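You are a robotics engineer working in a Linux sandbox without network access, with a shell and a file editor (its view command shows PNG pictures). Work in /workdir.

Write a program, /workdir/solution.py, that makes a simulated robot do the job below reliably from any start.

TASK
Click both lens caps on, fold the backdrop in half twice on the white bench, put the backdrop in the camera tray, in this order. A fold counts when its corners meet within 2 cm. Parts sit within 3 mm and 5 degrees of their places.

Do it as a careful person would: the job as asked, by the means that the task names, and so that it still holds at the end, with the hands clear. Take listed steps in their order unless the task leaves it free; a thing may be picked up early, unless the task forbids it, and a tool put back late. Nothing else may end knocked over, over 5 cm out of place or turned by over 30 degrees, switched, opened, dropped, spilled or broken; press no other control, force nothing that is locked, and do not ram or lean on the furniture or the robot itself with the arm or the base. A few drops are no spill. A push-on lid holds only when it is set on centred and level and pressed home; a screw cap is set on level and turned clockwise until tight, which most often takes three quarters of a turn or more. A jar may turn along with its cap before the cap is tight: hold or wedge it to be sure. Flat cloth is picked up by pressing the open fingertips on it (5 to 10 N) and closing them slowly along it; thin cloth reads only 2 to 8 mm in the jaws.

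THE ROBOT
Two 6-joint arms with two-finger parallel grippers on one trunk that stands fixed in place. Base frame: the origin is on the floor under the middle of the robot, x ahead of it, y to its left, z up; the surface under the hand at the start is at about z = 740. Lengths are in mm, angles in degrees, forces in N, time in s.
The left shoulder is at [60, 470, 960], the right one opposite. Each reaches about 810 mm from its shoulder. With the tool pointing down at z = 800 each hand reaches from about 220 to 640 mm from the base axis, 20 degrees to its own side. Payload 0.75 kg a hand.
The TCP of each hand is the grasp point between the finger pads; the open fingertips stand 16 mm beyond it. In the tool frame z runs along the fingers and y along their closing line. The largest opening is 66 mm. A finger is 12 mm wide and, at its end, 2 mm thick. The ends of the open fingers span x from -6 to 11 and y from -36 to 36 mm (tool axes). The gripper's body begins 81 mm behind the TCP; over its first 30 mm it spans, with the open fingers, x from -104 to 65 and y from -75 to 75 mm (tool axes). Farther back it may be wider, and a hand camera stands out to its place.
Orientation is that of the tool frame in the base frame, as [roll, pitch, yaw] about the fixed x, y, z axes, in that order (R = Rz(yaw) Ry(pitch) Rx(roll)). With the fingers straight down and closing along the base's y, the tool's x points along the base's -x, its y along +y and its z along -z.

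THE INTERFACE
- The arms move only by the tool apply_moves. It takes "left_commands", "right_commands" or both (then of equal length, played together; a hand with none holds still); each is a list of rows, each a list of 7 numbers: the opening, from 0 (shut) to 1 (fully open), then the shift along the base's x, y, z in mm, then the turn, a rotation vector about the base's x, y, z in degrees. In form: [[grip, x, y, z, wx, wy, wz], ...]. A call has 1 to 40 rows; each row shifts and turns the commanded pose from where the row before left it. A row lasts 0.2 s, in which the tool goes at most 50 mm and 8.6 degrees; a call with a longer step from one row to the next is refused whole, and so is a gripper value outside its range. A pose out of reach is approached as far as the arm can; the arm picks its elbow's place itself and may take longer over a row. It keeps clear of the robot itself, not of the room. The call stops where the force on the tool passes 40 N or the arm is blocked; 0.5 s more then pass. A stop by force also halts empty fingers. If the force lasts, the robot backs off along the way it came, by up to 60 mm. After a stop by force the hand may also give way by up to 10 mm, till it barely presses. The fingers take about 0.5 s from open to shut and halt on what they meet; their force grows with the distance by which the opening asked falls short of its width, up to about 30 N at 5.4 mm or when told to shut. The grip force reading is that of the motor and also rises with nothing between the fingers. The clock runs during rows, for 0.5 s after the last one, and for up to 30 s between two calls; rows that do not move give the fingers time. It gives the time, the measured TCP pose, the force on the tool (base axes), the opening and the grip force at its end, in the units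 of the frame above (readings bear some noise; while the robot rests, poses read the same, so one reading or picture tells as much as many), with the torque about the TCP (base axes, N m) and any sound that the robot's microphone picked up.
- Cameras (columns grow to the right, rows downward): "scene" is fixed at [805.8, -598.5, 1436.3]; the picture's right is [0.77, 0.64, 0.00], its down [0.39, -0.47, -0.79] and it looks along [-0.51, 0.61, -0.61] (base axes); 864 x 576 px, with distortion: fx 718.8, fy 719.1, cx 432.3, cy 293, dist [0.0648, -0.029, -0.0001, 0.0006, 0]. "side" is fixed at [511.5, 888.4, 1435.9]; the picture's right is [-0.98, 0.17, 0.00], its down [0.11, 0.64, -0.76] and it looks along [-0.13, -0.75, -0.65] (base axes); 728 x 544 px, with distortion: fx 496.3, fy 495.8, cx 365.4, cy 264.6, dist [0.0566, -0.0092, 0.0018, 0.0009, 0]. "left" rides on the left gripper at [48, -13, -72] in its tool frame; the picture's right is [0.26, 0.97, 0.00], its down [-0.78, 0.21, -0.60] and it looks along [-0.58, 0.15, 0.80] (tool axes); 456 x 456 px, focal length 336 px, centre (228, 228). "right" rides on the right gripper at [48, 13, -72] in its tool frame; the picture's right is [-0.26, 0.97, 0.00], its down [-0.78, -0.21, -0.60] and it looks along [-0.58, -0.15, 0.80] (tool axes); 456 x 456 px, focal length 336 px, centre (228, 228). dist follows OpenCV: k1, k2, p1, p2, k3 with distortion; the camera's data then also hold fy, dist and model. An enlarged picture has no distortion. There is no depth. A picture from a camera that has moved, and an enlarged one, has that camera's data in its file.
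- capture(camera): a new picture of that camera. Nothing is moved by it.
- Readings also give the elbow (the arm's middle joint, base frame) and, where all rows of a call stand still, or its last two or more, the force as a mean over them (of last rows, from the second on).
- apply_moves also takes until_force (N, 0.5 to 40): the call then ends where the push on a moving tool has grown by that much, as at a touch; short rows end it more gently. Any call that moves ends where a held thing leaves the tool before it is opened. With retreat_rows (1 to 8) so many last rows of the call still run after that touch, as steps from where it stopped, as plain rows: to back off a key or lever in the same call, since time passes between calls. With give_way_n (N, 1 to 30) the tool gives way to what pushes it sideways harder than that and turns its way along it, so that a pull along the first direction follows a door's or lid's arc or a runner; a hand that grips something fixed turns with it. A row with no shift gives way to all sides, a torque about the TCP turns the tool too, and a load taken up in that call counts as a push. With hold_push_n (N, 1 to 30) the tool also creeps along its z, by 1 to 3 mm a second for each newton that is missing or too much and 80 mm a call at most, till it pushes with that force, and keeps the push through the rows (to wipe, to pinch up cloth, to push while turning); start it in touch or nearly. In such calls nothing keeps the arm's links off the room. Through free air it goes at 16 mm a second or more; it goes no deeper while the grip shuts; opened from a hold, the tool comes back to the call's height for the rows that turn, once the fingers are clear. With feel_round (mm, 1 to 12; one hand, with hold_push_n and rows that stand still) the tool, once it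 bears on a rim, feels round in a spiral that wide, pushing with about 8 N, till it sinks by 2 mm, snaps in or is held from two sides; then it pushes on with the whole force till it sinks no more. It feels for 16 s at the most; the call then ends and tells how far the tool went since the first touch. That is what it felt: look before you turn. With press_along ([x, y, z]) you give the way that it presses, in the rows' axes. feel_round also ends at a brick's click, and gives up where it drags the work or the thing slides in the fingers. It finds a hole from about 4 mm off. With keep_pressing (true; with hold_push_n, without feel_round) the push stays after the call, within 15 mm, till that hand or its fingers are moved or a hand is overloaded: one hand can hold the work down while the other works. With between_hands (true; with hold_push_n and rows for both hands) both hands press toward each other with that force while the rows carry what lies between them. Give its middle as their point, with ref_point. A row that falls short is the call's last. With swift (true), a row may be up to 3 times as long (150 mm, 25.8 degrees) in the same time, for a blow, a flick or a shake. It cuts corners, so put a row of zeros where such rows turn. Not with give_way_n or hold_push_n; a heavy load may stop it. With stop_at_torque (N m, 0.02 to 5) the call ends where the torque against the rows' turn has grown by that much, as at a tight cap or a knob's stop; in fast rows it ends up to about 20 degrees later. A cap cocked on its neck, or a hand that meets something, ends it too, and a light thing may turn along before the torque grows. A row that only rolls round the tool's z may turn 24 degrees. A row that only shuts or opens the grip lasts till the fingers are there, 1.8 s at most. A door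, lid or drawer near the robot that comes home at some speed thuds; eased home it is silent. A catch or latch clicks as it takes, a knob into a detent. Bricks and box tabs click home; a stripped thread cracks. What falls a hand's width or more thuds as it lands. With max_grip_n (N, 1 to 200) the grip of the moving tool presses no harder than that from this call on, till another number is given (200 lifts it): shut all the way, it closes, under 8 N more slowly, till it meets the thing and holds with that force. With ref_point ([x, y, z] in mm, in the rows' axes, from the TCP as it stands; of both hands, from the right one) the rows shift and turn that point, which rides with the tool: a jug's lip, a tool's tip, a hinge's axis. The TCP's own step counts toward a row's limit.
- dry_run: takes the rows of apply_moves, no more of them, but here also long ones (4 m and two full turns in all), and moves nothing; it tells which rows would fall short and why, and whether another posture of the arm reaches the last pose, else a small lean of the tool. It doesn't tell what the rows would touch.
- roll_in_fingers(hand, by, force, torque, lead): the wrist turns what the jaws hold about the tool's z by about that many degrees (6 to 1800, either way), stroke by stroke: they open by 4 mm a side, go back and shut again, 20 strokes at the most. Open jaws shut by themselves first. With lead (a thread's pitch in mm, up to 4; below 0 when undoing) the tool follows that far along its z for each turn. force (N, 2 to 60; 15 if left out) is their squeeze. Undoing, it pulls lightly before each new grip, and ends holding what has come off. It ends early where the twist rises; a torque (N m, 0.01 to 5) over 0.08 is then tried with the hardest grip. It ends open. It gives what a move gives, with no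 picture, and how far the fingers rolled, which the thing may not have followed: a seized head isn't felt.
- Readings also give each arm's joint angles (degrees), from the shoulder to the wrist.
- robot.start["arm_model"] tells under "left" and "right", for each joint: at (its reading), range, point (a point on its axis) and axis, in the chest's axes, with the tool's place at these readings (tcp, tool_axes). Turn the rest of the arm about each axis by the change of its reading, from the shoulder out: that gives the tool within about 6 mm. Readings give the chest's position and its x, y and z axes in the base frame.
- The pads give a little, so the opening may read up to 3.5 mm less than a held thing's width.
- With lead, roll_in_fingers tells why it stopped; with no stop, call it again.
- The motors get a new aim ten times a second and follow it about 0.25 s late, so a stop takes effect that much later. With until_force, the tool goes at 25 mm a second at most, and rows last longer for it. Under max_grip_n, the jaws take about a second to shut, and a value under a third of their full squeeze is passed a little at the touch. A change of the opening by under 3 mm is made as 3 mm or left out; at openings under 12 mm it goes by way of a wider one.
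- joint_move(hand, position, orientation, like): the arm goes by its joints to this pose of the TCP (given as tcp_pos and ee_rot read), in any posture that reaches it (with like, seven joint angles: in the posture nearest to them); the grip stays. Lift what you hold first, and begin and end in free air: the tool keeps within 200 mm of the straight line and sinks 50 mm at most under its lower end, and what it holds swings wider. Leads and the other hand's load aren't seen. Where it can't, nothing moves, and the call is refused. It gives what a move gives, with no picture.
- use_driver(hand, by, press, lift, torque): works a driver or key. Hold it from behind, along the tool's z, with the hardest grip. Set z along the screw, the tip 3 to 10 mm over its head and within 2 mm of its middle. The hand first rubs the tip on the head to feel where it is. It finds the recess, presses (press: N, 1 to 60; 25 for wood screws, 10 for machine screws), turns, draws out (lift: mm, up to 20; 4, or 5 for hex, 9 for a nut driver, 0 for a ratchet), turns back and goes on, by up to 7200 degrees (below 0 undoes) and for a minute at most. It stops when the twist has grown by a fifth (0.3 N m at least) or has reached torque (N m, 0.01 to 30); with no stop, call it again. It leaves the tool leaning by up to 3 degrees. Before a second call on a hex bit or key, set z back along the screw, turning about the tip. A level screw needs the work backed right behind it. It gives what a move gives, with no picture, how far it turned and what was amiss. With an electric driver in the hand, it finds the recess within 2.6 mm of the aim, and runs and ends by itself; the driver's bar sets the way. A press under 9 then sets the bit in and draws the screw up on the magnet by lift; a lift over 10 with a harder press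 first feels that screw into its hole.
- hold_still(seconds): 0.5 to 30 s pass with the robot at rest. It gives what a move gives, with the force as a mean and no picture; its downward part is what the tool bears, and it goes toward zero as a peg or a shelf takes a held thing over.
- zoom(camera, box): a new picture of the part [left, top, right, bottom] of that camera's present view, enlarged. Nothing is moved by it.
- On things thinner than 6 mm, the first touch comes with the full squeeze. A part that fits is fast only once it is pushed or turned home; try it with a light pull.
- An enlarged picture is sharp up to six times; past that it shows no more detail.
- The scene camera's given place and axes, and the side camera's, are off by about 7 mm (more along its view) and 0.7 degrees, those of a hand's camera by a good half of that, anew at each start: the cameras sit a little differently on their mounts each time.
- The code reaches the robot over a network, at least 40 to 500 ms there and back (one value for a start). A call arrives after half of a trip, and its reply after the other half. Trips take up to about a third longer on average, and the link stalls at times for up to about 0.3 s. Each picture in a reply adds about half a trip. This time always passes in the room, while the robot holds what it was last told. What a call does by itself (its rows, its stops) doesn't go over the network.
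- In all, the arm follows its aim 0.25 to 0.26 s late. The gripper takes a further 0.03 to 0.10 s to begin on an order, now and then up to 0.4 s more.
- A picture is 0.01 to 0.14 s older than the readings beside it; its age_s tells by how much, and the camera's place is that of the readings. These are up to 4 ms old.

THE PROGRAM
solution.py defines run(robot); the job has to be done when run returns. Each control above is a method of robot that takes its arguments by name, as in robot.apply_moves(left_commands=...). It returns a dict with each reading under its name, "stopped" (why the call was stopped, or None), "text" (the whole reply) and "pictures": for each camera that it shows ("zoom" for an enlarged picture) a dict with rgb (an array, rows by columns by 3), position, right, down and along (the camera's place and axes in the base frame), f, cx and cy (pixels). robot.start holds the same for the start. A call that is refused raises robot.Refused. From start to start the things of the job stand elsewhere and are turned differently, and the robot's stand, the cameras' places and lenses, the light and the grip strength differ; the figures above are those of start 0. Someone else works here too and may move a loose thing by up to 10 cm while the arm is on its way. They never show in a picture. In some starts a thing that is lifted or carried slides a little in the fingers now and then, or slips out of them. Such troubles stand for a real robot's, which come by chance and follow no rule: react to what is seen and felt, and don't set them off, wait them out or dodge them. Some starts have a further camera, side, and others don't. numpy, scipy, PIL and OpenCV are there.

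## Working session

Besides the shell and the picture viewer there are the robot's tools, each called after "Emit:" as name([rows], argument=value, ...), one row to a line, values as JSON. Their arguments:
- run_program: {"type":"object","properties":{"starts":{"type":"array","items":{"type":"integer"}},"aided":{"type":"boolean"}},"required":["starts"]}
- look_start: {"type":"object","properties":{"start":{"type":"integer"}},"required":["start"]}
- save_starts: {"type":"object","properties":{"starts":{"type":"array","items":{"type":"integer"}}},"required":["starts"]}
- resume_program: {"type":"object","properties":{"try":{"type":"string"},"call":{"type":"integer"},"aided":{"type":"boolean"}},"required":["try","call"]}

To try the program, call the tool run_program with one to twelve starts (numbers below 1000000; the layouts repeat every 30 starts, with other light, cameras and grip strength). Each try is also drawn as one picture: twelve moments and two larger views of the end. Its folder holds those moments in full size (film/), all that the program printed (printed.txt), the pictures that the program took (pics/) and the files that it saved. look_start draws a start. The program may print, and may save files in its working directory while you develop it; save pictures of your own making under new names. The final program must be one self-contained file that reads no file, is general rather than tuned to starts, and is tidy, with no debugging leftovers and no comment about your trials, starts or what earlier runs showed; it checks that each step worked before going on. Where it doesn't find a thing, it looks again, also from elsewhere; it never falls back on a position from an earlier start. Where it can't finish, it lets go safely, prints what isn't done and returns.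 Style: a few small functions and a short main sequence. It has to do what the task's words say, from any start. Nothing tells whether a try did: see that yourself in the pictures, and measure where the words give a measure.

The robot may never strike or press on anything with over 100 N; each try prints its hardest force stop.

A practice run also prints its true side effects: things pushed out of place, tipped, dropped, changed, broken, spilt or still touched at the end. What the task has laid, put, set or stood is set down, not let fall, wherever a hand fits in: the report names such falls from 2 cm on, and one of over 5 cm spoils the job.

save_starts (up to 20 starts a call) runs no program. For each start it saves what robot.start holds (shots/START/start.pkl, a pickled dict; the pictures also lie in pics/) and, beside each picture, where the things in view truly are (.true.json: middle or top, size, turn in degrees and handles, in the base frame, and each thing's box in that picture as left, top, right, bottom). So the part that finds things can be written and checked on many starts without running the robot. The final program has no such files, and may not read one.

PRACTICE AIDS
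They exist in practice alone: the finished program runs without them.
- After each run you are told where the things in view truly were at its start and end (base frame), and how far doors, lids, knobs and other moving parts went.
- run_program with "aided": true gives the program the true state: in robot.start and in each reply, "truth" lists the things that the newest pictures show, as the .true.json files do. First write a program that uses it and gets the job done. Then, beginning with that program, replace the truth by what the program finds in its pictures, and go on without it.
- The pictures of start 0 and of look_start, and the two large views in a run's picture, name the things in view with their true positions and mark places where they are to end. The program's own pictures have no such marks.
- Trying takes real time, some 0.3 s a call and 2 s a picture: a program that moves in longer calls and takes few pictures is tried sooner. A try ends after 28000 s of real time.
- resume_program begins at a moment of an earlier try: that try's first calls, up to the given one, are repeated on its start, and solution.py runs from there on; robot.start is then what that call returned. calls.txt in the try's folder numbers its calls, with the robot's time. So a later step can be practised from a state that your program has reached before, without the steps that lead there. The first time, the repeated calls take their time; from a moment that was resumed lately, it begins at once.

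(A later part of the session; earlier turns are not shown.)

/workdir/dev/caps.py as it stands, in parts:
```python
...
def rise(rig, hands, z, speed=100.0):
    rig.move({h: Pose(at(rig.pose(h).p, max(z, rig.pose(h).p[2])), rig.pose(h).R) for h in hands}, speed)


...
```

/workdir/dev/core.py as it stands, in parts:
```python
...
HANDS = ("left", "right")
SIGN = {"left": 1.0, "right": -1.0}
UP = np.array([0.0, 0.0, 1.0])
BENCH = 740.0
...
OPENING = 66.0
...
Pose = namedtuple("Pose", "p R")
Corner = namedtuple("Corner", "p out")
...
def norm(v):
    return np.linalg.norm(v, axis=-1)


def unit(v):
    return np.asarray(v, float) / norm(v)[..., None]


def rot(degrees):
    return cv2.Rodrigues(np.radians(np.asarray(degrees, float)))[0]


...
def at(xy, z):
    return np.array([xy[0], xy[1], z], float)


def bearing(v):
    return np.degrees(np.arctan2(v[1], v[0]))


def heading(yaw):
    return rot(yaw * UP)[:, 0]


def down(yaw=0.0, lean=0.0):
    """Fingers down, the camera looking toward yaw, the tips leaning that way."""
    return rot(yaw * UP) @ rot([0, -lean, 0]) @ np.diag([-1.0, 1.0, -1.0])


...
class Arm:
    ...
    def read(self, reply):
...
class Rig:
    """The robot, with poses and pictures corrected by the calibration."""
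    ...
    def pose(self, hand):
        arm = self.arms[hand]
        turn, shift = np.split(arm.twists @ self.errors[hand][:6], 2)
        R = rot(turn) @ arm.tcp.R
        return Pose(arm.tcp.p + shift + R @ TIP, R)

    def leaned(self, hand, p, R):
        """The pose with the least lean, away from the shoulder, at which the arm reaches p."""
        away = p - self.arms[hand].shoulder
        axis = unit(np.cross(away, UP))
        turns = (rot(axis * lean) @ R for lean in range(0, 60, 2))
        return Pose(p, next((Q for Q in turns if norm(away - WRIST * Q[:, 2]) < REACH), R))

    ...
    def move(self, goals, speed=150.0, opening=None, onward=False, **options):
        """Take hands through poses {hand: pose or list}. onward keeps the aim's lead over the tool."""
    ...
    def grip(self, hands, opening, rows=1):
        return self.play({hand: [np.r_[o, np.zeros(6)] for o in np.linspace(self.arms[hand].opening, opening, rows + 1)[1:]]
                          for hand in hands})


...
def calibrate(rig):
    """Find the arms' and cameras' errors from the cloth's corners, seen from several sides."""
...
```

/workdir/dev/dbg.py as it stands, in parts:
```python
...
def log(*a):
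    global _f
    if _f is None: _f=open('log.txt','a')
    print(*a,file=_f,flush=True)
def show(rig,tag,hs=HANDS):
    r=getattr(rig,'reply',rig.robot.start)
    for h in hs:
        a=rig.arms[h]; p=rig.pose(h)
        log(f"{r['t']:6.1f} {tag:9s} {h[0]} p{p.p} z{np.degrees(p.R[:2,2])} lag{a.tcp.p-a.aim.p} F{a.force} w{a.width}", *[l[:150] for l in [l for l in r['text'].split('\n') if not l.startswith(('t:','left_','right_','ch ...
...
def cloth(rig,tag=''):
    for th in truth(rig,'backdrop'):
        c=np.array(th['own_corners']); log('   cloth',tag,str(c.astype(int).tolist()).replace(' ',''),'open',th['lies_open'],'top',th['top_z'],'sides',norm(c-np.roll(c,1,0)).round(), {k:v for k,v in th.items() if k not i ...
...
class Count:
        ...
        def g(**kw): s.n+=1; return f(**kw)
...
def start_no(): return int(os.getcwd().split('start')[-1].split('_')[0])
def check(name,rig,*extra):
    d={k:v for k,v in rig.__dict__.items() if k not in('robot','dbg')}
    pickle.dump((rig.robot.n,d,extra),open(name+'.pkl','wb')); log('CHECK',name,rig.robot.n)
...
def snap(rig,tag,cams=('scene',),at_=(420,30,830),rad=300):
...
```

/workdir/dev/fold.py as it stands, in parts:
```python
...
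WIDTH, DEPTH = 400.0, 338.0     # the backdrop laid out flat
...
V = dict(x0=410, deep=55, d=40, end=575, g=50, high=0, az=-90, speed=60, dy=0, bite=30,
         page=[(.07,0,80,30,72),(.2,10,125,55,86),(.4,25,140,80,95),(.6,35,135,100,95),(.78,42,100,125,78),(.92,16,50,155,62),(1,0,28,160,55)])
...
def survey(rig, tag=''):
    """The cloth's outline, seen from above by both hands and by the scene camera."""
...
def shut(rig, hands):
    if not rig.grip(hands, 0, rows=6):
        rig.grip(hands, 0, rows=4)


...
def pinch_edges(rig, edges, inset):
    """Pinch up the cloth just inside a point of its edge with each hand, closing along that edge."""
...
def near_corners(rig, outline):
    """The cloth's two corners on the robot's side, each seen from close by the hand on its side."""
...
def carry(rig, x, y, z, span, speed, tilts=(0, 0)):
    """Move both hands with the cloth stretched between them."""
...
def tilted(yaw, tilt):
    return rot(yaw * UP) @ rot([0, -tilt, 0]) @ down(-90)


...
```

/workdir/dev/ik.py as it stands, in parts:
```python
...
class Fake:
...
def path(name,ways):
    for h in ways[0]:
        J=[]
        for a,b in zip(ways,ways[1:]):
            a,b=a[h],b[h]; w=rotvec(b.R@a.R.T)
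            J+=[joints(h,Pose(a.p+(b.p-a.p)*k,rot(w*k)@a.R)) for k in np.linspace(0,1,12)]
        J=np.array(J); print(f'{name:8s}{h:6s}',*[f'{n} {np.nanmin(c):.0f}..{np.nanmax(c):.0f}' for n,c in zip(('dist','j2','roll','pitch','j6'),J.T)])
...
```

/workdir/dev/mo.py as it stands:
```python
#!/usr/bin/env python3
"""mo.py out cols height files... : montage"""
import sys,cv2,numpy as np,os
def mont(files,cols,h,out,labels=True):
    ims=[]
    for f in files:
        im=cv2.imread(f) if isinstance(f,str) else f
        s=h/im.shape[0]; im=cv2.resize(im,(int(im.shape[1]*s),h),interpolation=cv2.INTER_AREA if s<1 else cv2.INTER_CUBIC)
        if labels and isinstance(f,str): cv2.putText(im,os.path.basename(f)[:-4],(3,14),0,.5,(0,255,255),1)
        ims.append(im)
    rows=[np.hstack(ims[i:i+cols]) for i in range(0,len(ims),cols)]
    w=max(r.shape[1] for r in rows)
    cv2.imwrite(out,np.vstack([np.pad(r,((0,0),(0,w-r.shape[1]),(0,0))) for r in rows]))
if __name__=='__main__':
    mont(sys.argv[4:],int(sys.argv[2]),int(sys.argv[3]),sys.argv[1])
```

```bash
cd /workdir
cat > dev/exp2.py <<'E'
from fold import *
def spread2(rig):
    corners = near_corners(rig, survey(rig, 'a'))
    d = V['d']
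    pinch_edges(rig, {h: Corner(c.p + d * heading(bearing(c.out) - SIGN[h] * 135), heading(bearing(c.out) - SIGN[h] * 45))
                      for h, c in corners.items()}, 14)
    top, span = DEPTH - d + 20, WIDTH - 28
    ways = ((430, 220, 50, 150), (400, top + 10, 0, 100), (280, top, 0, 80), (295, top - 20, 0, 60), (390, top - 90, 0, 120), (515, 80, 0, 120), (575, 32, 0, 60)) if V['flip'] else \
           ((480, 260, 40, 150), (560, top, 0, 100), (625, top - 15, 0, 80), (520, top - 85, 0, 120), (370, 70, 0, 120), (300, 30, 0, 60))
    for x, z, slack, speed in ways:
        carry(rig, x, 25, z, span - slack, speed)
    rig.grip(HANDS, 50, rows=2)
    rise(rig, HANDS, BENCH + 150)

def both(rig, s, z, tilts, span=384):
    th = V['th']; n, a = heading(th), heading(th + 90); O = at(V['hold'], BENCH + z) - 192 * a + s * n
    return {h: rig.leaned(h, O + SIGN[h] * span / 2 * a, rot(th * UP) @ rot([0, -t, 0]) @ down(-SIGN[h] * 90)) for h, t in zip(HANDS, tilts)}
LAY = ((90, 190, 80, (15, 0)), (205, 175, 80, (40, 35)), (190, 155, 40, (45, 32)), (120, 125, 80, (50, 30)), (25, 45, 80, (55, 30)), (0, 25, 80, (55, 30)))
def fold1(rig):
    corners = near_corners(rig, survey(rig, 'b'))
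    left = unit(corners["left"].p - corners["right"].p)
    pinch_edges(rig, {h: Corner(c.p + DEPTH / 2 * np.cross(left, UP), SIGN[h] * left) for h, c in corners.items()}, 16)
    rise(rig, HANDS, BENCH + 190, 80)
    for s, z, speed, tilts in LAY:
        rig.move(both(rig, s, z, tilts, V.get('span', 378)), speed); pr(rig, f'lay{s}')
def pr(rig, tag):
    T = cloth(rig)
    if T is not None: Q = rot(-V['th'] * UP); log('PAIR', tag, Q @ (T[0] - T[3]), Q @ (T[1] - T[2]), [rig.arms[h].width for h in HANDS])
def page_goals(start, length, th):
    n, a = heading(th), heading(th + 90)
    for share, ahead, z, roll, tilt, yaw in V['page']:
        R = tilted(th + yaw, tilt)
        yield share, Pose(at(start, BENCH + z) + ahead * n - share * length * a, rot(roll * R[:, 2]) @ R)
def fold2(rig):
    th = V['th']; n, a = heading(th), heading(th + 90)
    cam = ('side',) if 'side' in rig.size else ('scene',)
    if V['deep']:
        rig.grip(["left"], 22, rows=2)
        p = rig.pose('left').p
        rig.move({"left": [Pose(p + 12 * n - 10 * a, tilted(th - 8, 55)), Pose(p + V['deep'] * n - 24 * a - 3 * UP, tilted(th - 8, 55))]}, 40, onward=True); show(rig, 'deep', ['left'])
        shut(rig, ["left"]); pr(rig, 'deep'); snap(rig, 'deep', ('scene',), rig.pose('left').p, 120)
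    rig.grip(["right"], 30, rows=2)
    rise(rig, ["right"], BENCH + 140)
    rig.move({"right": Pose(np.array([380, -380, BENCH + 300]), down())}, opening=OPENING)
    T = cloth(rig); start = rig.pose('left').p
    th = bearing(T[0] + T[3] - T[1] - T[2]) - 90; length = 2 * (start - T.mean(0)) @ heading(th + 90); log('TH', th, length)
    Q = rot(-th * UP); o = at(start, 740) - length / 2 * heading(th + 90)
    for k, (share, goal) in enumerate(page_goals(start, length, th)):
        rig.move({"left": goal}, speed=V.get('v', 100)); show(rig, 'page', ['left'])
        if k in V['snaps']: snap(rig, 'page', cam, o + 80 * n + 40 * UP, 200)
        T = cloth(rig); log('PG', (Q @ (rig.pose('left').p - o)).round(), (Q @ (T[0] - o)).round(), (Q @ (T[3] - o)).round())
    rp(rig, 'page', Q)
    rig.grip(["left"], 18, rows=3)
    p, R = rig.pose("left")
    back = p - (45 + V['deep']) * R[:, 2]
    rig.move({"left": [Pose(back, R), Pose(back + 80 * UP, R)]}, speed=80)
    rp(rig, 'folded', Q); snap(rig, 'end', ('scene',), o + 80 * n - 90 * a, 150)
def rp(rig, tag, Q):
    T = cloth(rig)
    if T is not None: log('REP', tag, max(norm(a - b) for a in T for b in T).round(), ((T - (T[1] + T[2]) / 2) @ Q.T)[:, :2].round().astype(int).tolist())
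E
cat > dev/var.py <<'E'
END=[(.92,18,55,160,66,3),(1,0,24,170,58,3)]
DA=dict(th=-30,hold=(525,205),deep=60,snaps=(1,3,4))
D1=dict(DA,page=[(.07,0,70,30,72,-6),(.2,10,110,55,86,-4),(.4,25,125,80,95,0),(.6,35,120,105,95,0),(.8,35,95,135,82,0)]+END)
D2=dict(DA,page=[(.05,0,70,25,72,-6),(.18,0,125,50,88,-4),(.4,0,155,80,100,0),(.6,0,150,105,100,0),(.8,5,115,130,88,0),(.93,5,65,155,70,3),END[1]])
D3=dict(DA,deep=72,page=[(.05,0,55,40,68,-6),(.15,0,80,80,80,-4),(.35,10,90,125,88,0),(.55,20,90,150,88,0),(.8,30,80,165,80,0)]+END)
WA=dict(th=-8,hold=(470,225),deep=0,snaps=(2,3,4))
WE=[(.97,25,35,165,60,-25),(1,0,24,165,56,-25)]
W1=dict(WA,page=[(.12,40,60,45,66,0),(.3,110,85,80,78,0),(.5,150,95,110,82,-5),(.72,130,85,140,78,-15),(.89,80,60,160,68,-22)]+WE)
W2=dict(WA,page=[(.1,25,80,35,70,0),(.28,75,130,65,84,0),(.5,105,145,95,88,-5),(.72,100,125,125,82,-15),(.89,70,80,150,72,-22)]+WE)
W3=dict(WA,page=[(.12,50,45,60,60,0),(.28,125,50,110,64,0),(.48,175,50,150,64,-10),(.72,155,50,165,64,-18),(.89,95,45,165,62,-25)]+WE)
W4=dict(WA,page=[(.1,0,95,35,72,0),(.28,0,160,65,86,0),(.5,30,180,95,90,-5),(.65,125,125,120,82,-15),(.85,115,65,150,70,-22)]+WE)
VAR={2:dict(D1,flip=1),7:dict(D2,flip=1),10:dict(D3,flip=1),13:dict(D1,flip=0),17:dict(D2,flip=0),
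     20:dict(W1,flip=1),4:dict(W2,flip=1),18:dict(W3,flip=1),32:dict(W4,flip=1),37:dict(W1,flip=0),40:dict(W2,flip=0),43:dict(W4,flip=0)}
E
cat > solution.py <<'E'
import sys; sys.path.insert(0,'/workdir/dev')
from dbg import *
from exp2 import *
from var import VAR
def run(robot):
    V.update(VAR[start_no()]); log(V)
    rig=Rig(Count(robot)); calibrate(rig)
    try:
        spread2(rig); check('flat',rig)
        fold1(rig); check('lay1',rig)
        fold2(rig); check('page',rig)
    except Trouble as e: log('TROUBLE',e); snap(rig,'trouble')
E
cd dev && python3 - <<'E'
from exp2 import *; from var import *; import ik
rig=ik.Fake()
for name,v in dict(D1=D1,D2=D2,D3=D3,W1=W1,W2=W2,W3=W3,W4=W4).items():
    V.update(v); th=V['th']; n,a=heading(th),heading(th+90)
    if name in('D1','W1'): ik.path(name+'lay',[{h:Pose(np.array([430,25+SIGN[h]*185,930.]),down(-90*SIGN[h])) for h in HANDS}]+[both(rig,s,z,t) for s,z,_,t in LAY])
    st=at(V['hold'],765)+V['deep']*n-(24*a if V['deep'] else 0)
    G=[Pose(st,tilted(th,55))]+[g for _,g in page_goals(st,336 if V['deep'] else 378,th)]
    ik.path(name,[{'left':g} for g in G]); print('   wrist',[(g.p-216*g.R[:,2])[[0,2]].round().astype(int).tolist() for g in G])
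E
```

```text
D1lay   left   dist 365..567 j2 32..62 roll -180..2 pitch 0..76 j6 -92..90
D1lay   right  dist 437..519 j2 34..48 roll -38..0 pitch 55..80 j6 -50..31
D1      left   dist 400..555 j2 54..75 roll -180..180 pitch 21..65 j6 -85..157
   wrist [[412, 889], [387, 877], [361, 865], [333, 846], [308, 841], [276, 865], [250, 883], [234, 878]]
D2      left   dist 395..555 j2 54..75 roll -180..179 pitch 21..72 j6 -85..157
   wrist [[412, 889], [390, 877], [356, 873], [314, 857], [280, 852], [248, 863], [232, 879], [234, 878]]
D3      left   dist 412..564 j2 56..77 roll -180..180 pitch 19..60 j6 -84..162
   wrist [[422, 889], [405, 876], [374, 858], [338, 838], [313, 838], [283, 858], [261, 883], [244, 878]]
W1lay   left   dist 331..554 j2 32..54 roll 0..132 pitch 20..76 j6 -72..67
W1lay   right  dist 416..572 j2 38..52 roll -48..0 pitch 36..90 j6 -50..9
W1      left   dist 331..565 j2 46..77 roll 72..132 pitch 28..52 j6 -72..164
   wrist [[295, 889], [308, 888], [354, 870], [384, 865], [366, 870], [329, 881], [287, 883], [267, 885]]
W2      left   dist 331..565 j2 46..77 roll 72..132 pitch 28..61 j6 -72..164
   wrist [[295, 889], [288, 894], [317, 893], [337, 893], [334, 895], [315, 887], [287, 883], [267, 885]]
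W3      left   dist 331..575 j2 46..79 roll 72..132 pitch 23..40 j6 -72..164
   wrist [[295, 889], [328, 893], [387, 885], [433, 885], [411, 885], [357, 886], [287, 883], [267, 885]]
W4      left   dist 331..570 j2 44..79 roll 72..132 pitch 26..69 j6 -72..164
   wrist [[295, 889], [261, 902], [242, 915], [263, 920], [363, 895], [363, 879], [287, 883], [267, 885]]
```

```bash
cd /workdir/dev && python3 - <<'E'
s=open('exp2.py').read()
s=s.replace("[Pose(p + 12 * n - 10 * a, tilted(th - 8, 55)), Pose(p + V['deep'] * n - 24 * a - 3 * UP, tilted(th - 8, 55))]","[Pose(p + 10 * n - 15 * a, tilted(th + 4, 55)), Pose(p + 22 * n - 30 * a, tilted(th + 12, 55)), Pose(p + V['deep'] * n - 22 * a - 3 * UP, tilted(th + 12, 55))]")
open('exp2.py','w').write(s)
s=open('var.py').read()
a=s.index('WA=')
s='''END=[(.92,18,55,160,66,-16),(1,0,24,170,58,-18)]
DA=dict(th=-4,hold=(410,228),deep=60,snaps=(1,3,4))
D1=dict(DA,page=[(.07,0,70,30,72,10),(.2,10,110,55,86,7),(.4,25,125,80,95,2),(.6,35,120,105,95,-4),(.8,35,95,135,82,-10)]+END)
D2=dict(DA,page=[(.05,0,70,25,72,10),(.18,0,125,50,88,7),(.4,0,155,80,100,2),(.6,0,150,105,100,-4),(.8,5,115,130,88,-10),(.93,5,65,155,70,-16),END[1]])
D3=dict(DA,deep=72,page=[(.05,0,55,40,68,10),(.15,0,80,80,80,7),(.35,10,90,125,88,2),(.55,20,90,150,88,-4),(.8,30,80,165,80,-10)]+END)
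'''+s[a:]
open('var.py','w').write(s)
E
python3 - <<'E'
import sys; sys.path.insert(0,'/workdir/dev')
from exp2 import *; from var import *; import ik
rig=ik.Fake()
for name,v in dict(D1=D1,D2=D2,D3=D3).items():
    V.update(v); th=V['th']; n,a=heading(th),heading(th+90)
    if name in('D1','W1'): ik.path(name+'lay',[{h:Pose(np.array([430,25+SIGN[h]*185,930.]),down(-90*SIGN[h])) for h in HANDS}]+[both(rig,s,z,t) for s,z,_,t in LAY])
    st=at(V['hold'],765)+V['deep']*n-(22*a if V['deep'] else 0)
    G=[Pose(st,tilted(th+12,55))]+[g for _,g in page_goals(st,336 if V['deep'] else 378,th)]
    ik.path(name,[{'left':g} for g in G]); print('   wrist',[(g.p-216*g.R[:,2])[[0,2]].round().astype(int).tolist() for g in G])
E
```

```text
D1lay   left   dist 299..500 j2 32..44 roll 0..121 pitch 25..76 j6 -74..58
D1lay   right  dist 391..550 j2 38..46 roll -52..0 pitch 34..85 j6 -50..13
D1      left   dist 383..580 j2 51..82 roll 69..120 pitch 40..78 j6 -55..168
   wrist [[293, 889], [262, 877], [258, 865], [269, 846], [276, 841], [277, 865], [279, 883], [275, 878]]
D2      left   dist 379..580 j2 51..82 roll 69..120 pitch 40..84 j6 -55..168
   wrist [[293, 889], [263, 877], [249, 873], [246, 857], [244, 852], [245, 863], [261, 879], [275, 878]]
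D3      left   dist 389..585 j2 51..83 roll 67..117 pitch 40..73 j6 -54..171
   wrist [[305, 889], [280, 876], [264, 858], [266, 838], [274, 838], [285, 858], [291, 883], [287, 878]]
```

Emit:
run_program(starts=[2,7,10,13,17,20,4,18,32,37,40,43], aided=true)

```text
start 2: the program ran to its end; ended at 126 s after 88 calls; force stops 0; side effects: none; picture: runs/033_start2/film.png
truly, at the start (base frame, mm): lens cap middle [368.0, -241.0, 747.0], turned -97.0 degrees; lens cap middle [296.0, -319.0, 747.0], turned -55.0 degrees; backdrop middle [495.0, 29.0, 751.0], its own corners [[350.0, 154.0, 741.0], [403.0, -125.0, 741.0], [639.0, -96.0, 741.0], [592.0, 188.0, 741.0]], 53% lying open; white bench top [595.0, 470.0, 740.0], turned -90.0 degrees; backdrop tray top [465.0, 405.0, 744.0], turned -90.0 degrees; camera tray middle [465.0, 405.0, 757.0], turned -90.0 degrees
truly, at the end (base frame, mm): lens cap middle [368.0, -241.0, 747.0], turned -97.0 degrees; lens cap middle [296.0, -319.0, 747.0], turned -55.0 degrees; backdrop middle [434.0, 28.0, 743.0], its own corners [[531.0, 200.0, 743.0], [412.0, -174.0, 746.0], [530.0, -162.0, 741.0], [531.0, 234.0, 741.0]], 57% lying open; white bench top [595.0, 470.0, 740.0], turned -90.0 degrees; backdrop tray top [465.0, 405.0, 744.0], turned -90.0 degrees; filter bowl middle [575.0, -630.0, 790.0], turned -90.0 degrees

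start 7: the program ran to its end; ended at 171 s after 104 calls; force stops 0; side effects: none; picture: runs/033_start7/film.png
truly, at the start (base frame, mm): lens cap middle [380.0, -228.0, 747.0], turned -55.0 degrees; lens cap middle [288.0, -302.0, 747.0], turned -90.0 degrees; backdrop middle [495.0, 29.0, 751.0], its own corners [[350.0, 154.0, 741.0], [403.0, -125.0, 741.0], [639.0, -96.0, 741.0], [592.0, 188.0, 741.0]], 53% lying open; white bench top [595.0, 470.0, 740.0], turned -90.0 degrees; backdrop tray top [465.0, 405.0, 744.0], turned -90.0 degrees; camera tray middle [465.0, 405.0, 757.0], turned -90.0 degrees
truly, at the end (base frame, mm): lens cap middle [380.0, -228.0, 747.0], turned -55.0 degrees; lens cap middle [288.0, -302.0, 747.0], turned -90.0 degrees; backdrop middle [451.0, 40.0, 745.0], its own corners [[476.0, 226.0, 746.0], [421.0, -135.0, 742.0], [534.0, -131.0, 741.0], [534.0, 258.0, 741.0]], 58% lying open; white bench top [595.0, 470.0, 740.0], turned -90.0 degrees; backdrop tray top [465.0, 405.0, 744.0], turned -90.0 degrees; filter bowl middle [575.0, -630.0, 790.0], turned -90.0 degrees

start 10: the program ran to its end; ended at 165 s after 96 calls; force stops 0; side effects: none; picture: runs/033_start10/film.png
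truly, at the start (base frame, mm): lens cap middle [332.0, -256.0, 747.0], turned -95.0 degrees; lens cap middle [372.0, -370.0, 747.0], turned -89.0 degrees; backdrop middle [495.0, 29.0, 751.0], its own corners [[350.0, 154.0, 741.0], [403.0, -125.0, 741.0], [639.0, -96.0, 741.0], [592.0, 188.0, 741.0]], 53% lying open; white bench top [595.0, 470.0, 740.0], turned -90.0 degrees; backdrop tray top [465.0, 405.0, 744.0], turned -90.0 degrees
truly, at the end (base frame, mm): lens cap middle [332.0, -256.0, 747.0], turned -95.0 degrees; lens cap middle [372.0, -370.0, 747.0], turned -89.0 degrees; backdrop middle [448.0, 26.0, 742.0], its own corners [[531.0, 232.0, 741.0], [514.0, -164.0, 747.0], [510.0, -180.0, 741.0], [539.0, 217.0, 741.0]], 54% lying open; white bench top [595.0, 470.0, 740.0], turned -90.0 degrees; backdrop tray top [465.0, 405.0, 744.0], turned -90.0 degrees; filter bowl middle [575.0, -630.0, 790.0], turned -90.0 degrees

start 13: the program ran to its end; ended at 119 s after 87 calls; force stops 0; side effects: none; picture: runs/033_start13/film.png
truly, at the start (base frame, mm): lens cap middle [357.0, -236.0, 747.0], turned -69.0 degrees; lens cap middle [336.0, -313.0, 747.0], turned -108.0 degrees; backdrop middle [495.0, 29.0, 751.0], its own corners [[350.0, 154.0, 741.0], [403.0, -125.0, 741.0], [639.0, -96.0, 741.0], [592.0, 188.0, 741.0]], 53% lying open; white bench top [595.0, 470.0, 740.0], turned -90.0 degrees; backdrop tray top [465.0, 405.0, 744.0], turned -90.0 degrees; camera tray middle [465.0, 405.0, 757.0], turned -90.0 degrees
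truly, at the end (base frame, mm): lens cap middle [357.0, -236.0, 747.0], turned -69.0 degrees; lens cap middle [336.0, -313.0, 747.0], turned -108.0 degrees; backdrop middle [441.0, 30.0, 744.0], its own corners [[542.0, 250.0, 741.0], [514.0, -146.0, 741.0], [419.0, -179.0, 742.0], [455.0, 207.0, 743.0]], 59% lying open; white bench top [595.0, 470.0, 740.0], turned -90.0 degrees; backdrop tray top [465.0, 405.0, 744.0], turned -90.0 degrees; filter bowl middle [575.0, -630.0, 790.0], turned -90.0 degrees

start 17: the program ran to its end; ended at 130 s after 87 calls; force stops 0; side effects: none; picture: runs/033_start17/film.png
truly, at the start (base frame, mm): lens cap middle [319.0, -245.0, 747.0], turned -89.0 degrees; lens cap middle [333.0, -362.0, 747.0], turned -90.0 degrees; backdrop middle [495.0, 29.0, 751.0], its own corners [[350.0, 154.0, 741.0], [403.0, -125.0, 741.0], [639.0, -96.0, 741.0], [592.0, 188.0, 741.0]], 53% lying open; white bench top [595.0, 470.0, 740.0], turned -90.0 degrees; backdrop tray top [465.0, 405.0, 744.0], turned -90.0 degrees; camera tray middle [465.0, 405.0, 757.0], turned -90.0 degrees
truly, at the end (base frame, mm): lens cap middle [319.0, -245.0, 747.0], turned -89.0 degrees; lens cap middle [333.0, -362.0, 747.0], turned -90.0 degrees; backdrop middle [455.0, -1.0, 742.0], its own corners [[569.0, 206.0, 741.0], [548.0, -174.0, 741.0], [488.0, -202.0, 744.0], [499.0, 197.0, 744.0]], 59% lying open; white bench top [595.0, 470.0, 740.0], turned -90.0 degrees; backdrop tray top [465.0, 405.0, 744.0], turned -90.0 degrees; filter bowl middle [575.0, -630.0, 790.0], turned -90.0 degrees

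start 20: the program ran to its end; ended at 121 s after 87 calls; force stops 0; side effects: none; picture: runs/033_start20/film.png
truly, at the start (base frame, mm): lens cap middle [294.0, -271.0, 747.0], turned -56.0 degrees; lens cap middle [353.0, -358.0, 747.0], turned -69.0 degrees; backdrop middle [495.0, 29.0, 751.0], its own corners [[350.0, 154.0, 741.0], [403.0, -125.0, 741.0], [639.0, -96.0, 741.0], [592.0, 188.0, 741.0]], 53% lying open; white bench top [595.0, 470.0, 740.0], turned -90.0 degrees; backdrop tray top [465.0, 405.0, 744.0], turned -90.0 degrees
truly, at the end (base frame, mm): lens cap middle [294.0, -271.0, 747.0], turned -56.0 degrees; lens cap middle [353.0, -358.0, 747.0], turned -69.0 degrees; backdrop middle [523.0, 4.0, 745.0], its own corners [[561.0, 227.0, 741.0], [541.0, -142.0, 742.0], [448.0, -223.0, 741.0], [348.0, 162.0, 741.0]], 69% lying open; white bench top [595.0, 470.0, 740.0], turned -90.0 degrees; backdrop tray top [465.0, 405.0, 744.0], turned -90.0 degrees; camera tray middle [465.0, 405.0, 757.0], turned -90.0 degrees; stack tube middle [525.0, 610.0, 790.0], turned -90.0 degrees

start 4: the program ran to its end; ended at 114 s after 87 calls; force stops 0; side effects: backdrop is still touched; picture: runs/033_start4/film.png
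truly, at the start (base frame, mm): lens cap middle [350.0, -252.0, 747.0], turned -69.0 degrees; lens cap middle [290.0, -349.0, 747.0], turned -94.0 degrees; backdrop middle [495.0, 29.0, 751.0], its own corners [[350.0, 154.0, 741.0], [403.0, -125.0, 741.0], [639.0, -96.0, 741.0], [592.0, 188.0, 741.0]], 53% lying open; white bench top [595.0, 470.0, 740.0], turned -90.0 degrees; backdrop tray top [465.0, 405.0, 744.0], turned -90.0 degrees; camera tray middle [465.0, 405.0, 757.0], turned -90.0 degrees
truly, at the end (base frame, mm): lens cap middle [350.0, -252.0, 747.0], turned -69.0 degrees; lens cap middle [290.0, -349.0, 747.0], turned -94.0 degrees; backdrop middle [521.0, 4.0, 745.0], its own corners [[564.0, 233.0, 741.0], [526.0, -161.0, 746.0], [454.0, -223.0, 741.0], [348.0, 161.0, 741.0]], 68% lying open; white bench top [595.0, 470.0, 740.0], turned -90.0 degrees; backdrop tray top [465.0, 405.0, 744.0], turned -90.0 degrees; camera tray middle [465.0, 405.0, 757.0], turned -90.0 degrees; stack tube middle [525.0, 610.0, 790.0], turned -90.0 degrees

start 18: the program ran to its end; ended at 113 s after 84 calls; force stops 0; side effects: none; picture: runs/033_start18/film.png
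truly, at the start (base frame, mm): lens cap middle [309.0, -250.0, 747.0], turned -61.0 degrees; lens cap middle [469.0, -375.0, 747.0], turned -87.0 degrees; backdrop middle [495.0, 29.0, 751.0], its own corners [[350.0, 154.0, 741.0], [403.0, -125.0, 741.0], [639.0, -96.0, 741.0], [592.0, 188.0, 741.0]], 53% lying open; white bench top [595.0, 470.0, 740.0], turned -90.0 degrees; backdrop tray top [465.0, 405.0, 744.0], turned -90.0 degrees; camera tray middle [465.0, 405.0, 757.0], turned -90.0 degrees
truly, at the end (base frame, mm): lens cap middle [309.0, -250.0, 747.0], turned -61.0 degrees; lens cap middle [469.0, -375.0, 747.0], turned -87.0 degrees; backdrop middle [480.0, -68.0, 748.0], its own corners [[526.0, -192.0, 742.0], [505.0, -178.0, 743.0], [501.0, -184.0, 741.0], [540.0, -153.0, 755.0]], 28% lying open; white bench top [595.0, 470.0, 740.0], turned -90.0 degrees; backdrop tray top [465.0, 405.0, 744.0], turned -90.0 degrees; filter bowl middle [575.0, -630.0, 790.0], turned -90.0 degrees

start 32: the program ran to its end; ended at 110 s after 84 calls; force stops 0; side effects: none; picture: runs/033_start32/film.png
truly, at the start (base frame, mm): lens cap middle [368.0, -241.0, 747.0], turned -97.0 degrees; lens cap middle [296.0, -319.0, 747.0], turned -55.0 degrees; backdrop middle [495.0, 29.0, 751.0], its own corners [[350.0, 154.0, 741.0], [403.0, -125.0, 741.0], [639.0, -96.0, 741.0], [592.0, 188.0, 741.0]], 53% lying open; white bench top [595.0, 470.0, 740.0], turned -90.0 degrees; backdrop tray top [465.0, 405.0, 744.0], turned -90.0 degrees; camera tray middle [465.0, 405.0, 757.0], turned -90.0 degrees
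truly, at the end (base frame, mm): lens cap middle [368.0, -241.0, 747.0], turned -97.0 degrees; lens cap middle [296.0, -319.0, 747.0], turned -55.0 degrees; backdrop middle [474.0, -67.0, 747.0], its own corners [[537.0, -159.0, 745.0], [552.0, -164.0, 745.0], [542.0, -176.0, 741.0], [427.0, -7.0, 768.0]], 26% lying open; white bench top [595.0, 470.0, 740.0], turned -90.0 degrees; backdrop tray top [465.0, 405.0, 744.0], turned -90.0 degrees; filter bowl middle [575.0, -630.0, 790.0], turned -90.0 degrees

start 37: the program ran to its end; ended at 117 s after 83 calls; force stops 0; side effects: none; picture: runs/033_start37/film.png
truly, at the start (base frame, mm): lens cap middle [380.0, -228.0, 747.0], turned -55.0 degrees; lens cap middle [288.0, -302.0, 747.0], turned -90.0 degrees; backdrop middle [495.0, 29.0, 751.0], its own corners [[350.0, 154.0, 741.0], [403.0, -125.0, 741.0], [639.0, -96.0, 741.0], [592.0, 188.0, 741.0]], 53% lying open; white bench top [595.0, 470.0, 740.0], turned -90.0 degrees; backdrop tray top [465.0, 405.0, 744.0], turned -90.0 degrees; camera tray middle [465.0, 405.0, 757.0], turned -90.0 degrees
truly, at the end (base frame, mm): lens cap middle [380.0, -228.0, 747.0], turned -55.0 degrees; lens cap middle [288.0, -302.0, 747.0], turned -90.0 degrees; backdrop middle [459.0, -65.0, 746.0], its own corners [[491.0, -175.0, 747.0], [490.0, -169.0, 741.0], [393.0, -162.0, 742.0], [466.0, -151.0, 742.0]], 32% lying open; white bench top [595.0, 470.0, 740.0], turned -90.0 degrees; backdrop tray top [465.0, 405.0, 744.0], turned -90.0 degrees; filter bowl middle [575.0, -630.0, 790.0], turned -90.0 degrees

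start 40: the program ran to its end; ended at 98 s after 80 calls; force stops 3, the hardest at 40 N; side effects: backdrop is still touched; picture: runs/033_start40/film.png
truly, at the start (base frame, mm): lens cap middle [332.0, -256.0, 747.0], turned -95.0 degrees; lens cap middle [372.0, -370.0, 747.0], turned -89.0 degrees; backdrop middle [495.0, 29.0, 751.0], its own corners [[350.0, 154.0, 741.0], [403.0, -125.0, 741.0], [639.0, -96.0, 741.0], [592.0, 188.0, 741.0]], 53% lying open; white bench top [595.0, 470.0, 740.0], turned -90.0 degrees; backdrop tray top [465.0, 405.0, 744.0], turned -90.0 degrees
truly, at the end (base frame, mm): lens cap middle [332.0, -256.0, 747.0], turned -95.0 degrees; lens cap middle [372.0, -370.0, 747.0], turned -89.0 degrees; backdrop middle [405.0, -8.0, 746.0], its own corners [[283.0, 207.0, 744.0], [354.0, -133.0, 742.0], [501.0, -227.0, 741.0], [580.0, 167.0, 741.0]], 85% lying open; white bench top [595.0, 470.0, 740.0], turned -90.0 degrees; backdrop tray top [465.0, 405.0, 744.0], turned -90.0 degrees; camera tray middle [465.0, 405.0, 757.0], turned -90.0 degrees; stack tube middle [525.0, 610.0, 790.0], turned -90.0 degrees; test slug middle [395.0, 640.0, 752.0], turned -90.0 degrees

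start 43: the program ran to its end; ended at 114 s after 83 calls; force stops 0; side effects: none; picture: runs/033_start43/film.png
truly, at the start (base frame, mm): lens cap middle [357.0, -236.0, 747.0], turned -69.0 degrees; lens cap middle [336.0, -313.0, 747.0], turned -108.0 degrees; backdrop middle [495.0, 29.0, 751.0], its own corners [[350.0, 154.0, 741.0], [403.0, -125.0, 741.0], [639.0, -96.0, 741.0], [592.0, 188.0, 741.0]], 53% lying open; white bench top [595.0, 470.0, 740.0], turned -90.0 degrees; backdrop tray top [465.0, 405.0, 744.0], turned -90.0 degrees; camera tray middle [465.0, 405.0, 757.0], turned -90.0 degrees
truly, at the end (base frame, mm): lens cap middle [357.0, -236.0, 747.0], turned -69.0 degrees; lens cap middle [336.0, -313.0, 747.0], turned -108.0 degrees; backdrop middle [442.0, -49.0, 749.0], its own corners [[422.0, 41.0, 759.0], [478.0, -165.0, 741.0], [364.0, -151.0, 741.0], [455.0, -150.0, 748.0]], 30% lying open; white bench top [595.0, 470.0, 740.0], turned -90.0 degrees; backdrop tray top [465.0, 405.0, 744.0], turned -90.0 degrees
```

```bash
cd /workdir; cat dev/g.sh; dev/g.sh 033 '^PAIR (lay0|deep)|^REP|RETRY|TROUBLE' 110; python3 dev/mo.py /tmp/m.png 6 300 $(for s in 2 7 10 13 17 20 4 18 32 37 40 43; do ls runs/033_start$s/s*_end_sc.png; done)
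```

```text
#!/bin/bash
# g.sh run pattern [width]: compact grep of logs
for d in $(ls -dv /workdir/runs/$1_start*); do echo -n "${d##*start}: "; grep -E "$2" $d/log.txt | tr -s ' ' | sed 's/\. /,/g; s/\.\]/]/g; s/\[ /[/g; s/\.0\b//g; s/, /,/g' | cut -c1-${3:-200} | tr '\n' "${4:- }"; echo; done
2: PAIR lay0 [3.3 -32.8 2,] [-166.7 18.4 65,] [2.4,3.2] PAIR deep [3.4 -33.8 2,] [-170.8 19.1 62,] [0,3.2] REP page 396 [[9,348],[-90,4],[90,-4],[0,381]] REP folded 425 [[-26,372],[-56,-19],[56,19],[-34,405]] 
4: RETRY pinch RETRY pinch RETRY pinch RETRY pinch TROUBLE the backdrop could not be pinched up 
7: RETRY pinch RETRY pinch PAIR lay0 [-49.5 -37.5 12,] [-114.4 -12,3,] [2.4,2.1] PAIR deep [-55.6 -36,5,] [-111.3 -13.8 4,] [0,2.1] REP page 409 [[-28,358],[-56,-6],[56,6],[28,394]] REP folded 409 [[-28,358],[-56,-6],[56,6],[28,394]] 
10: RETRY pinch PAIR lay0 [-7,14.5 1,] [2.9 15.2 6,] [2.5,2.5] PAIR deep [-9,14.4 0,] [3.9 15.3 6,] [0,2.3] REP page 413 [[-4,404],[2,8],[-2,-8],[4,390]] REP folded 413 [[-4,404],[2,8],[-2,-8],[4,390]] 
13: PAIR lay0 [79.1 43.6 -2,] [92.3 41.5 -2,] [2.2,2.4] PAIR deep [86.6 51.2 -8,] [88.2 43.3 -4,] [0,2.4] REP page 446 [[43,417],[43,20],[-43,-20],[-40,369]] REP folded 446 [[47,417],[46,20],[-46,-20],[-37,368]] 
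17: PAIR lay0 [67.5 9.7 -2,] [61.5 23.3 6,] [2.3,1.9] PAIR deep [69.2 13.9 -3,] [57,31,-3] [0,1.9] REP page 416 [[35,396],[29,15],[-29,-15],[-35,384]] REP folded 416 [[35,396],[29,15],[-29,-15],[-35,384]] 
18: PAIR lay0 [10.5 25.7 17,] [10.4 12.6 5,] [2.3,2.3] REP page 51 [[25,-5],[1,4],[-1,-4],[28,36]] REP folded 52 [[24,-7],[1,3],[-1,-3],[32,34]] 
20: RETRY pinch RETRY pinch RETRY pinch RETRY pinch TROUBLE the backdrop could not be pinched up 
32: PAIR lay0 [-1.7 11.9 0,] [13.2 14,4,] [2.3,2.3] REP page 207 [[-11,9],[4,7],[-4,-7],[-143,144]] REP folded 206 [[-11,9],[4,7],[-4,-7],[-142,145]] 
37: PAIR lay0 [48.2 31,-1,] [82.4 53,0,] [2.2,2.2] REP page 93 [[46,8],[43,15],[-43,-15],[13,23]] REP folded 99 [[50,-1],[48,5],[-48,-5],[22,18]] 
40: RETRY pinch RETRY pinch RETRY pinch TROUBLE the backdrop could not be pinched up 
43: PAIR lay0 [45.9 46.8 -1,] [97.5 39,0,] [2.2,2] REP page 212 [[-84,180],[51,17],[-51,-17],[11,17]] REP folded 214 [[-41,195],[57,5],[-57,-5],[32,15]] ls: cannot access 'runs/033_start20/s*_end_sc.png': No such file or directory
ls: cannot access 'runs/033_start4/s*_end_sc.png': No such file or directory
ls: cannot access 'runs/033_start40/s*_end_sc.png': No such file or directory
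```

View /tmp/m.png

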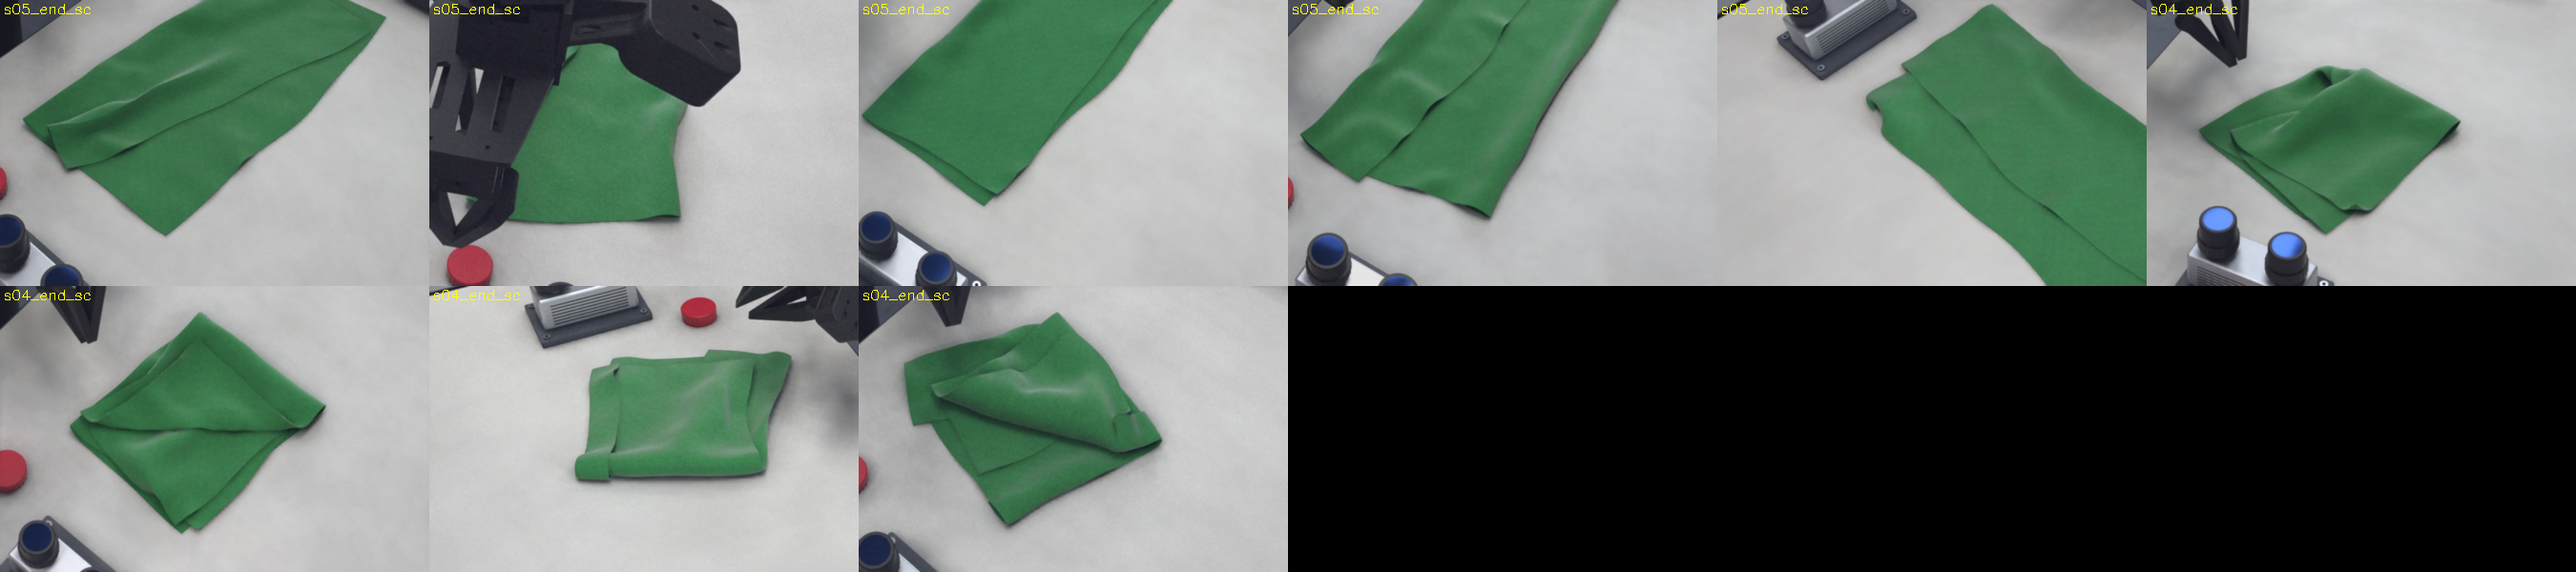

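```bash
cd /workdir && for s in 20 4; do grep -vE 'cloth|^\{' runs/033_start$s/log.txt | tr -s ' ' | cut -c1-130 | head -24; done; python3 dev/mo.py /tmp/m.png 5 380 $(for s in 2 7 10 13 17; do ls runs/033_start$s/s*_deep_sc.png; done)
```

```text
survey 67608.0 [array([356., 146., 741.]), array([ 406., -128., 741.]), array([ 640., -103., 741.]), array([595., 181., 741.])]
 near left [355.5 147.6 741. ] 136.95689765590487 False
 near right [ 406.9 -128.7 741. ] -118.28458914473941 False
 edge left [395.5 149. 741. ] [ 0. -1.2 0. ]
 edge right [ 445.2 -117.2 741. ] [ 0.1 -0.2 0. ]
 35.0 press l p[397.4 131.3 742.2] z[ 0.6 -0.5] lag[-2.1 1. 13.4] F[-3.2 3.1 14.4] w48.3
 35.0 press r p[ 443. -103. 744.6] z[0.7 0.3] lag[ 0.8 -1.1 14.5] F[-7. -8.8 14.1] w47.8
 42.9 shut l p[400.3 129.7 741.9] z[ 1. -0.8] lag[ 0.6 -0.6 13.1] F[-2. 1.6 13.8] w7.3
 42.9 shut r p[ 446.1 -101.6 744.9] z[1.3 0.6] lag[ 3.8 0.2 14.7] F[ 2.5 0. 14.6] w6.8
 45.2 lifted l p[389.5 137.8 763.5] z[-2.2 0.8] lag[0. 0. 0.] F[ 3.9 -3.1 0.3] w2.4 stopped in row 5 (right hand): the held thing 
 45.2 lifted r p[ 435.8 -111.9 758.1] z[-2. -1.7] lag[0. 0. 0.] F[-1.1 -0.1 0.5] w0.0 stopped in row 5 (right hand): the held thin
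RETRY pinch
 edge right [ 445.3 -117.4 741. ] [ 2.5 -8.2 0. ]
 52.5 press r p[ 445.8 -110.5 743.8] z[0.5 0.2] lag[ 4.7 3.3 20.5] F[-6.5 -5.8 16.8] w48.3
 60.8 shut r p[ 447.1 -108.3 743.9] z[0.9 0.7] lag[ 6. 5.4 20.6] F[ 0.4 -1. 16.3] w7.3
 62.5 lifted r p[ 442.1 -112.4 762.7] z[-0.6 -0.6] lag[ -4.7 -3.6 -17.3] F[-1.6 -0.7 -5.3] w3.5
CHECK flat 51
survey 90139.5 [array([354., 154., 741.]), array([ 449., -227., 741.]), array([ 633., -184., 741.]), array([620., 216., 741.])]
 near left [353.4 156. 741. ] 143.13706137421917 False
 near right [ 450.1 -228.2 741. ] -120.47910740435302 False
 edge left [517.3 197.3 741. ] [ 1.1 -4.2 0. ]
 edge right [ 614. -187. 741.] [-1.5 5.9 0. ]
 97.5 press l p[525.2 178.3 779.9] z[ 0.6 -0.4] lag[0. 0. 0.] F[ 1.3 -1.8 3.1] w48.1 right hand out of reach, approached as far as
 97.5 press r p[ 590.6 -177.1 800.1] z[0.9 0.9] lag[0. 0. 0.] F[-7.4 -4.4 2.6] w48.1 right hand out of reach, approached as far as
survey 68396.0 [array([351., 151., 741.]), array([ 404., -122., 741.]), array([640., -92., 741.]), array([591., 189., 741.])]
 near left [350.5 150.9 741. ] 137.7075768036183 False
 near right [ 404.5 -123. 741. ] -117.7295817994142 False
 edge left [390.5 152.8 741. ] [ 0.1 -1.6 0. ]
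 edge right [ 442.7 -111.2 741. ] [ 0.2 -0.5 0. ]
 32.6 press l p[391.9 136.7 741.8] z[ 0.6 -0. ] lag[ 0.1 1.3 14.1] F[-3.2 4.1 13.4] w48.0
 32.6 press r p[440.7 -97. 745. ] z[0.8 0.2] lag[ 0. -0.3 15.7] F[ -9.8 -11.1 13.9] w47.2
 40.1 shut l p[393.4 135.3 741.7] z[ 0.7 -0.2] lag[ 1.5 -0. 14. ] F[-5. 5.9 13.2] w2.5
 40.1 shut r p[444.2 -94.7 745.5] z[1.3 0.7] lag[ 3.3 1.8 16.2] F[-1.6 -4.4 11.4] w6.0
 42.3 lifted l p[383.9 141.5 768.1] z[-2. 0.7] lag[0. 0. 0.] F[ 1.7 -2.6 0.2] w2.5 stopped in row 5 (right hand): the held thing l
 42.3 lifted r p[ 432.7 -103.1 758.8] z[-2.1 -1.3] lag[0. 0. 0.] F[1.7 1.7 1.1] w0.0 stopped in row 5 (right hand): the held thing
RETRY pinch
 edge right [ 442.8 -111.7 741. ] [ 2. -6.3 0. ]
 49.6 press r p[ 444.5 -100. 744.4] z[0.8 0.9] lag[ 5.2 5. 19.6] F[ 2.6 3.5 17.3] w48.0
 53.1 shut r p[445.8 -98.5 744.4] z[1.1 1.2] lag[ 6.4 6.4 19.6] F[ 3.6 5.1 15.2] w3.5
 54.7 lifted r p[ 441.2 -104. 761.4] z[-0. -0.2] lag[ -4.3 -4.9 -18.6] F[-1.6 -1.3 -4.5] w3.2
CHECK flat 51
survey 93826.5 [array([349., 160., 741.]), array([ 457., -222., 741.]), array([ 631., -160., 741.]), array([621., 232., 741.])]
 near left [347.8 158.2 741. ] 144.95549953841808 False
 near right [ 455.5 -221.6 741. ] -118.27034305953833 False
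 edge left [510.4 204.2 741. ] [ 1.5 -5.3 0. ]
 edge right [ 618.1 -175.5 741. ] [-7.1 25.2 0. ]
 86.7 press l p[501.6 183.2 785.6] z[ 0.1 -0.1] lag[0. 0. 0.] F[-9.9 6.1 1.9] w48.0 right hand out of reach, approached as far as 
 86.7 press r p[ 583.1 -166.4 799.5] z[0.6 0.5] lag[0. 0. 0.] F[-6.2 -5. 0.5] w48.0 right hand out of reach, approached as far as 
```

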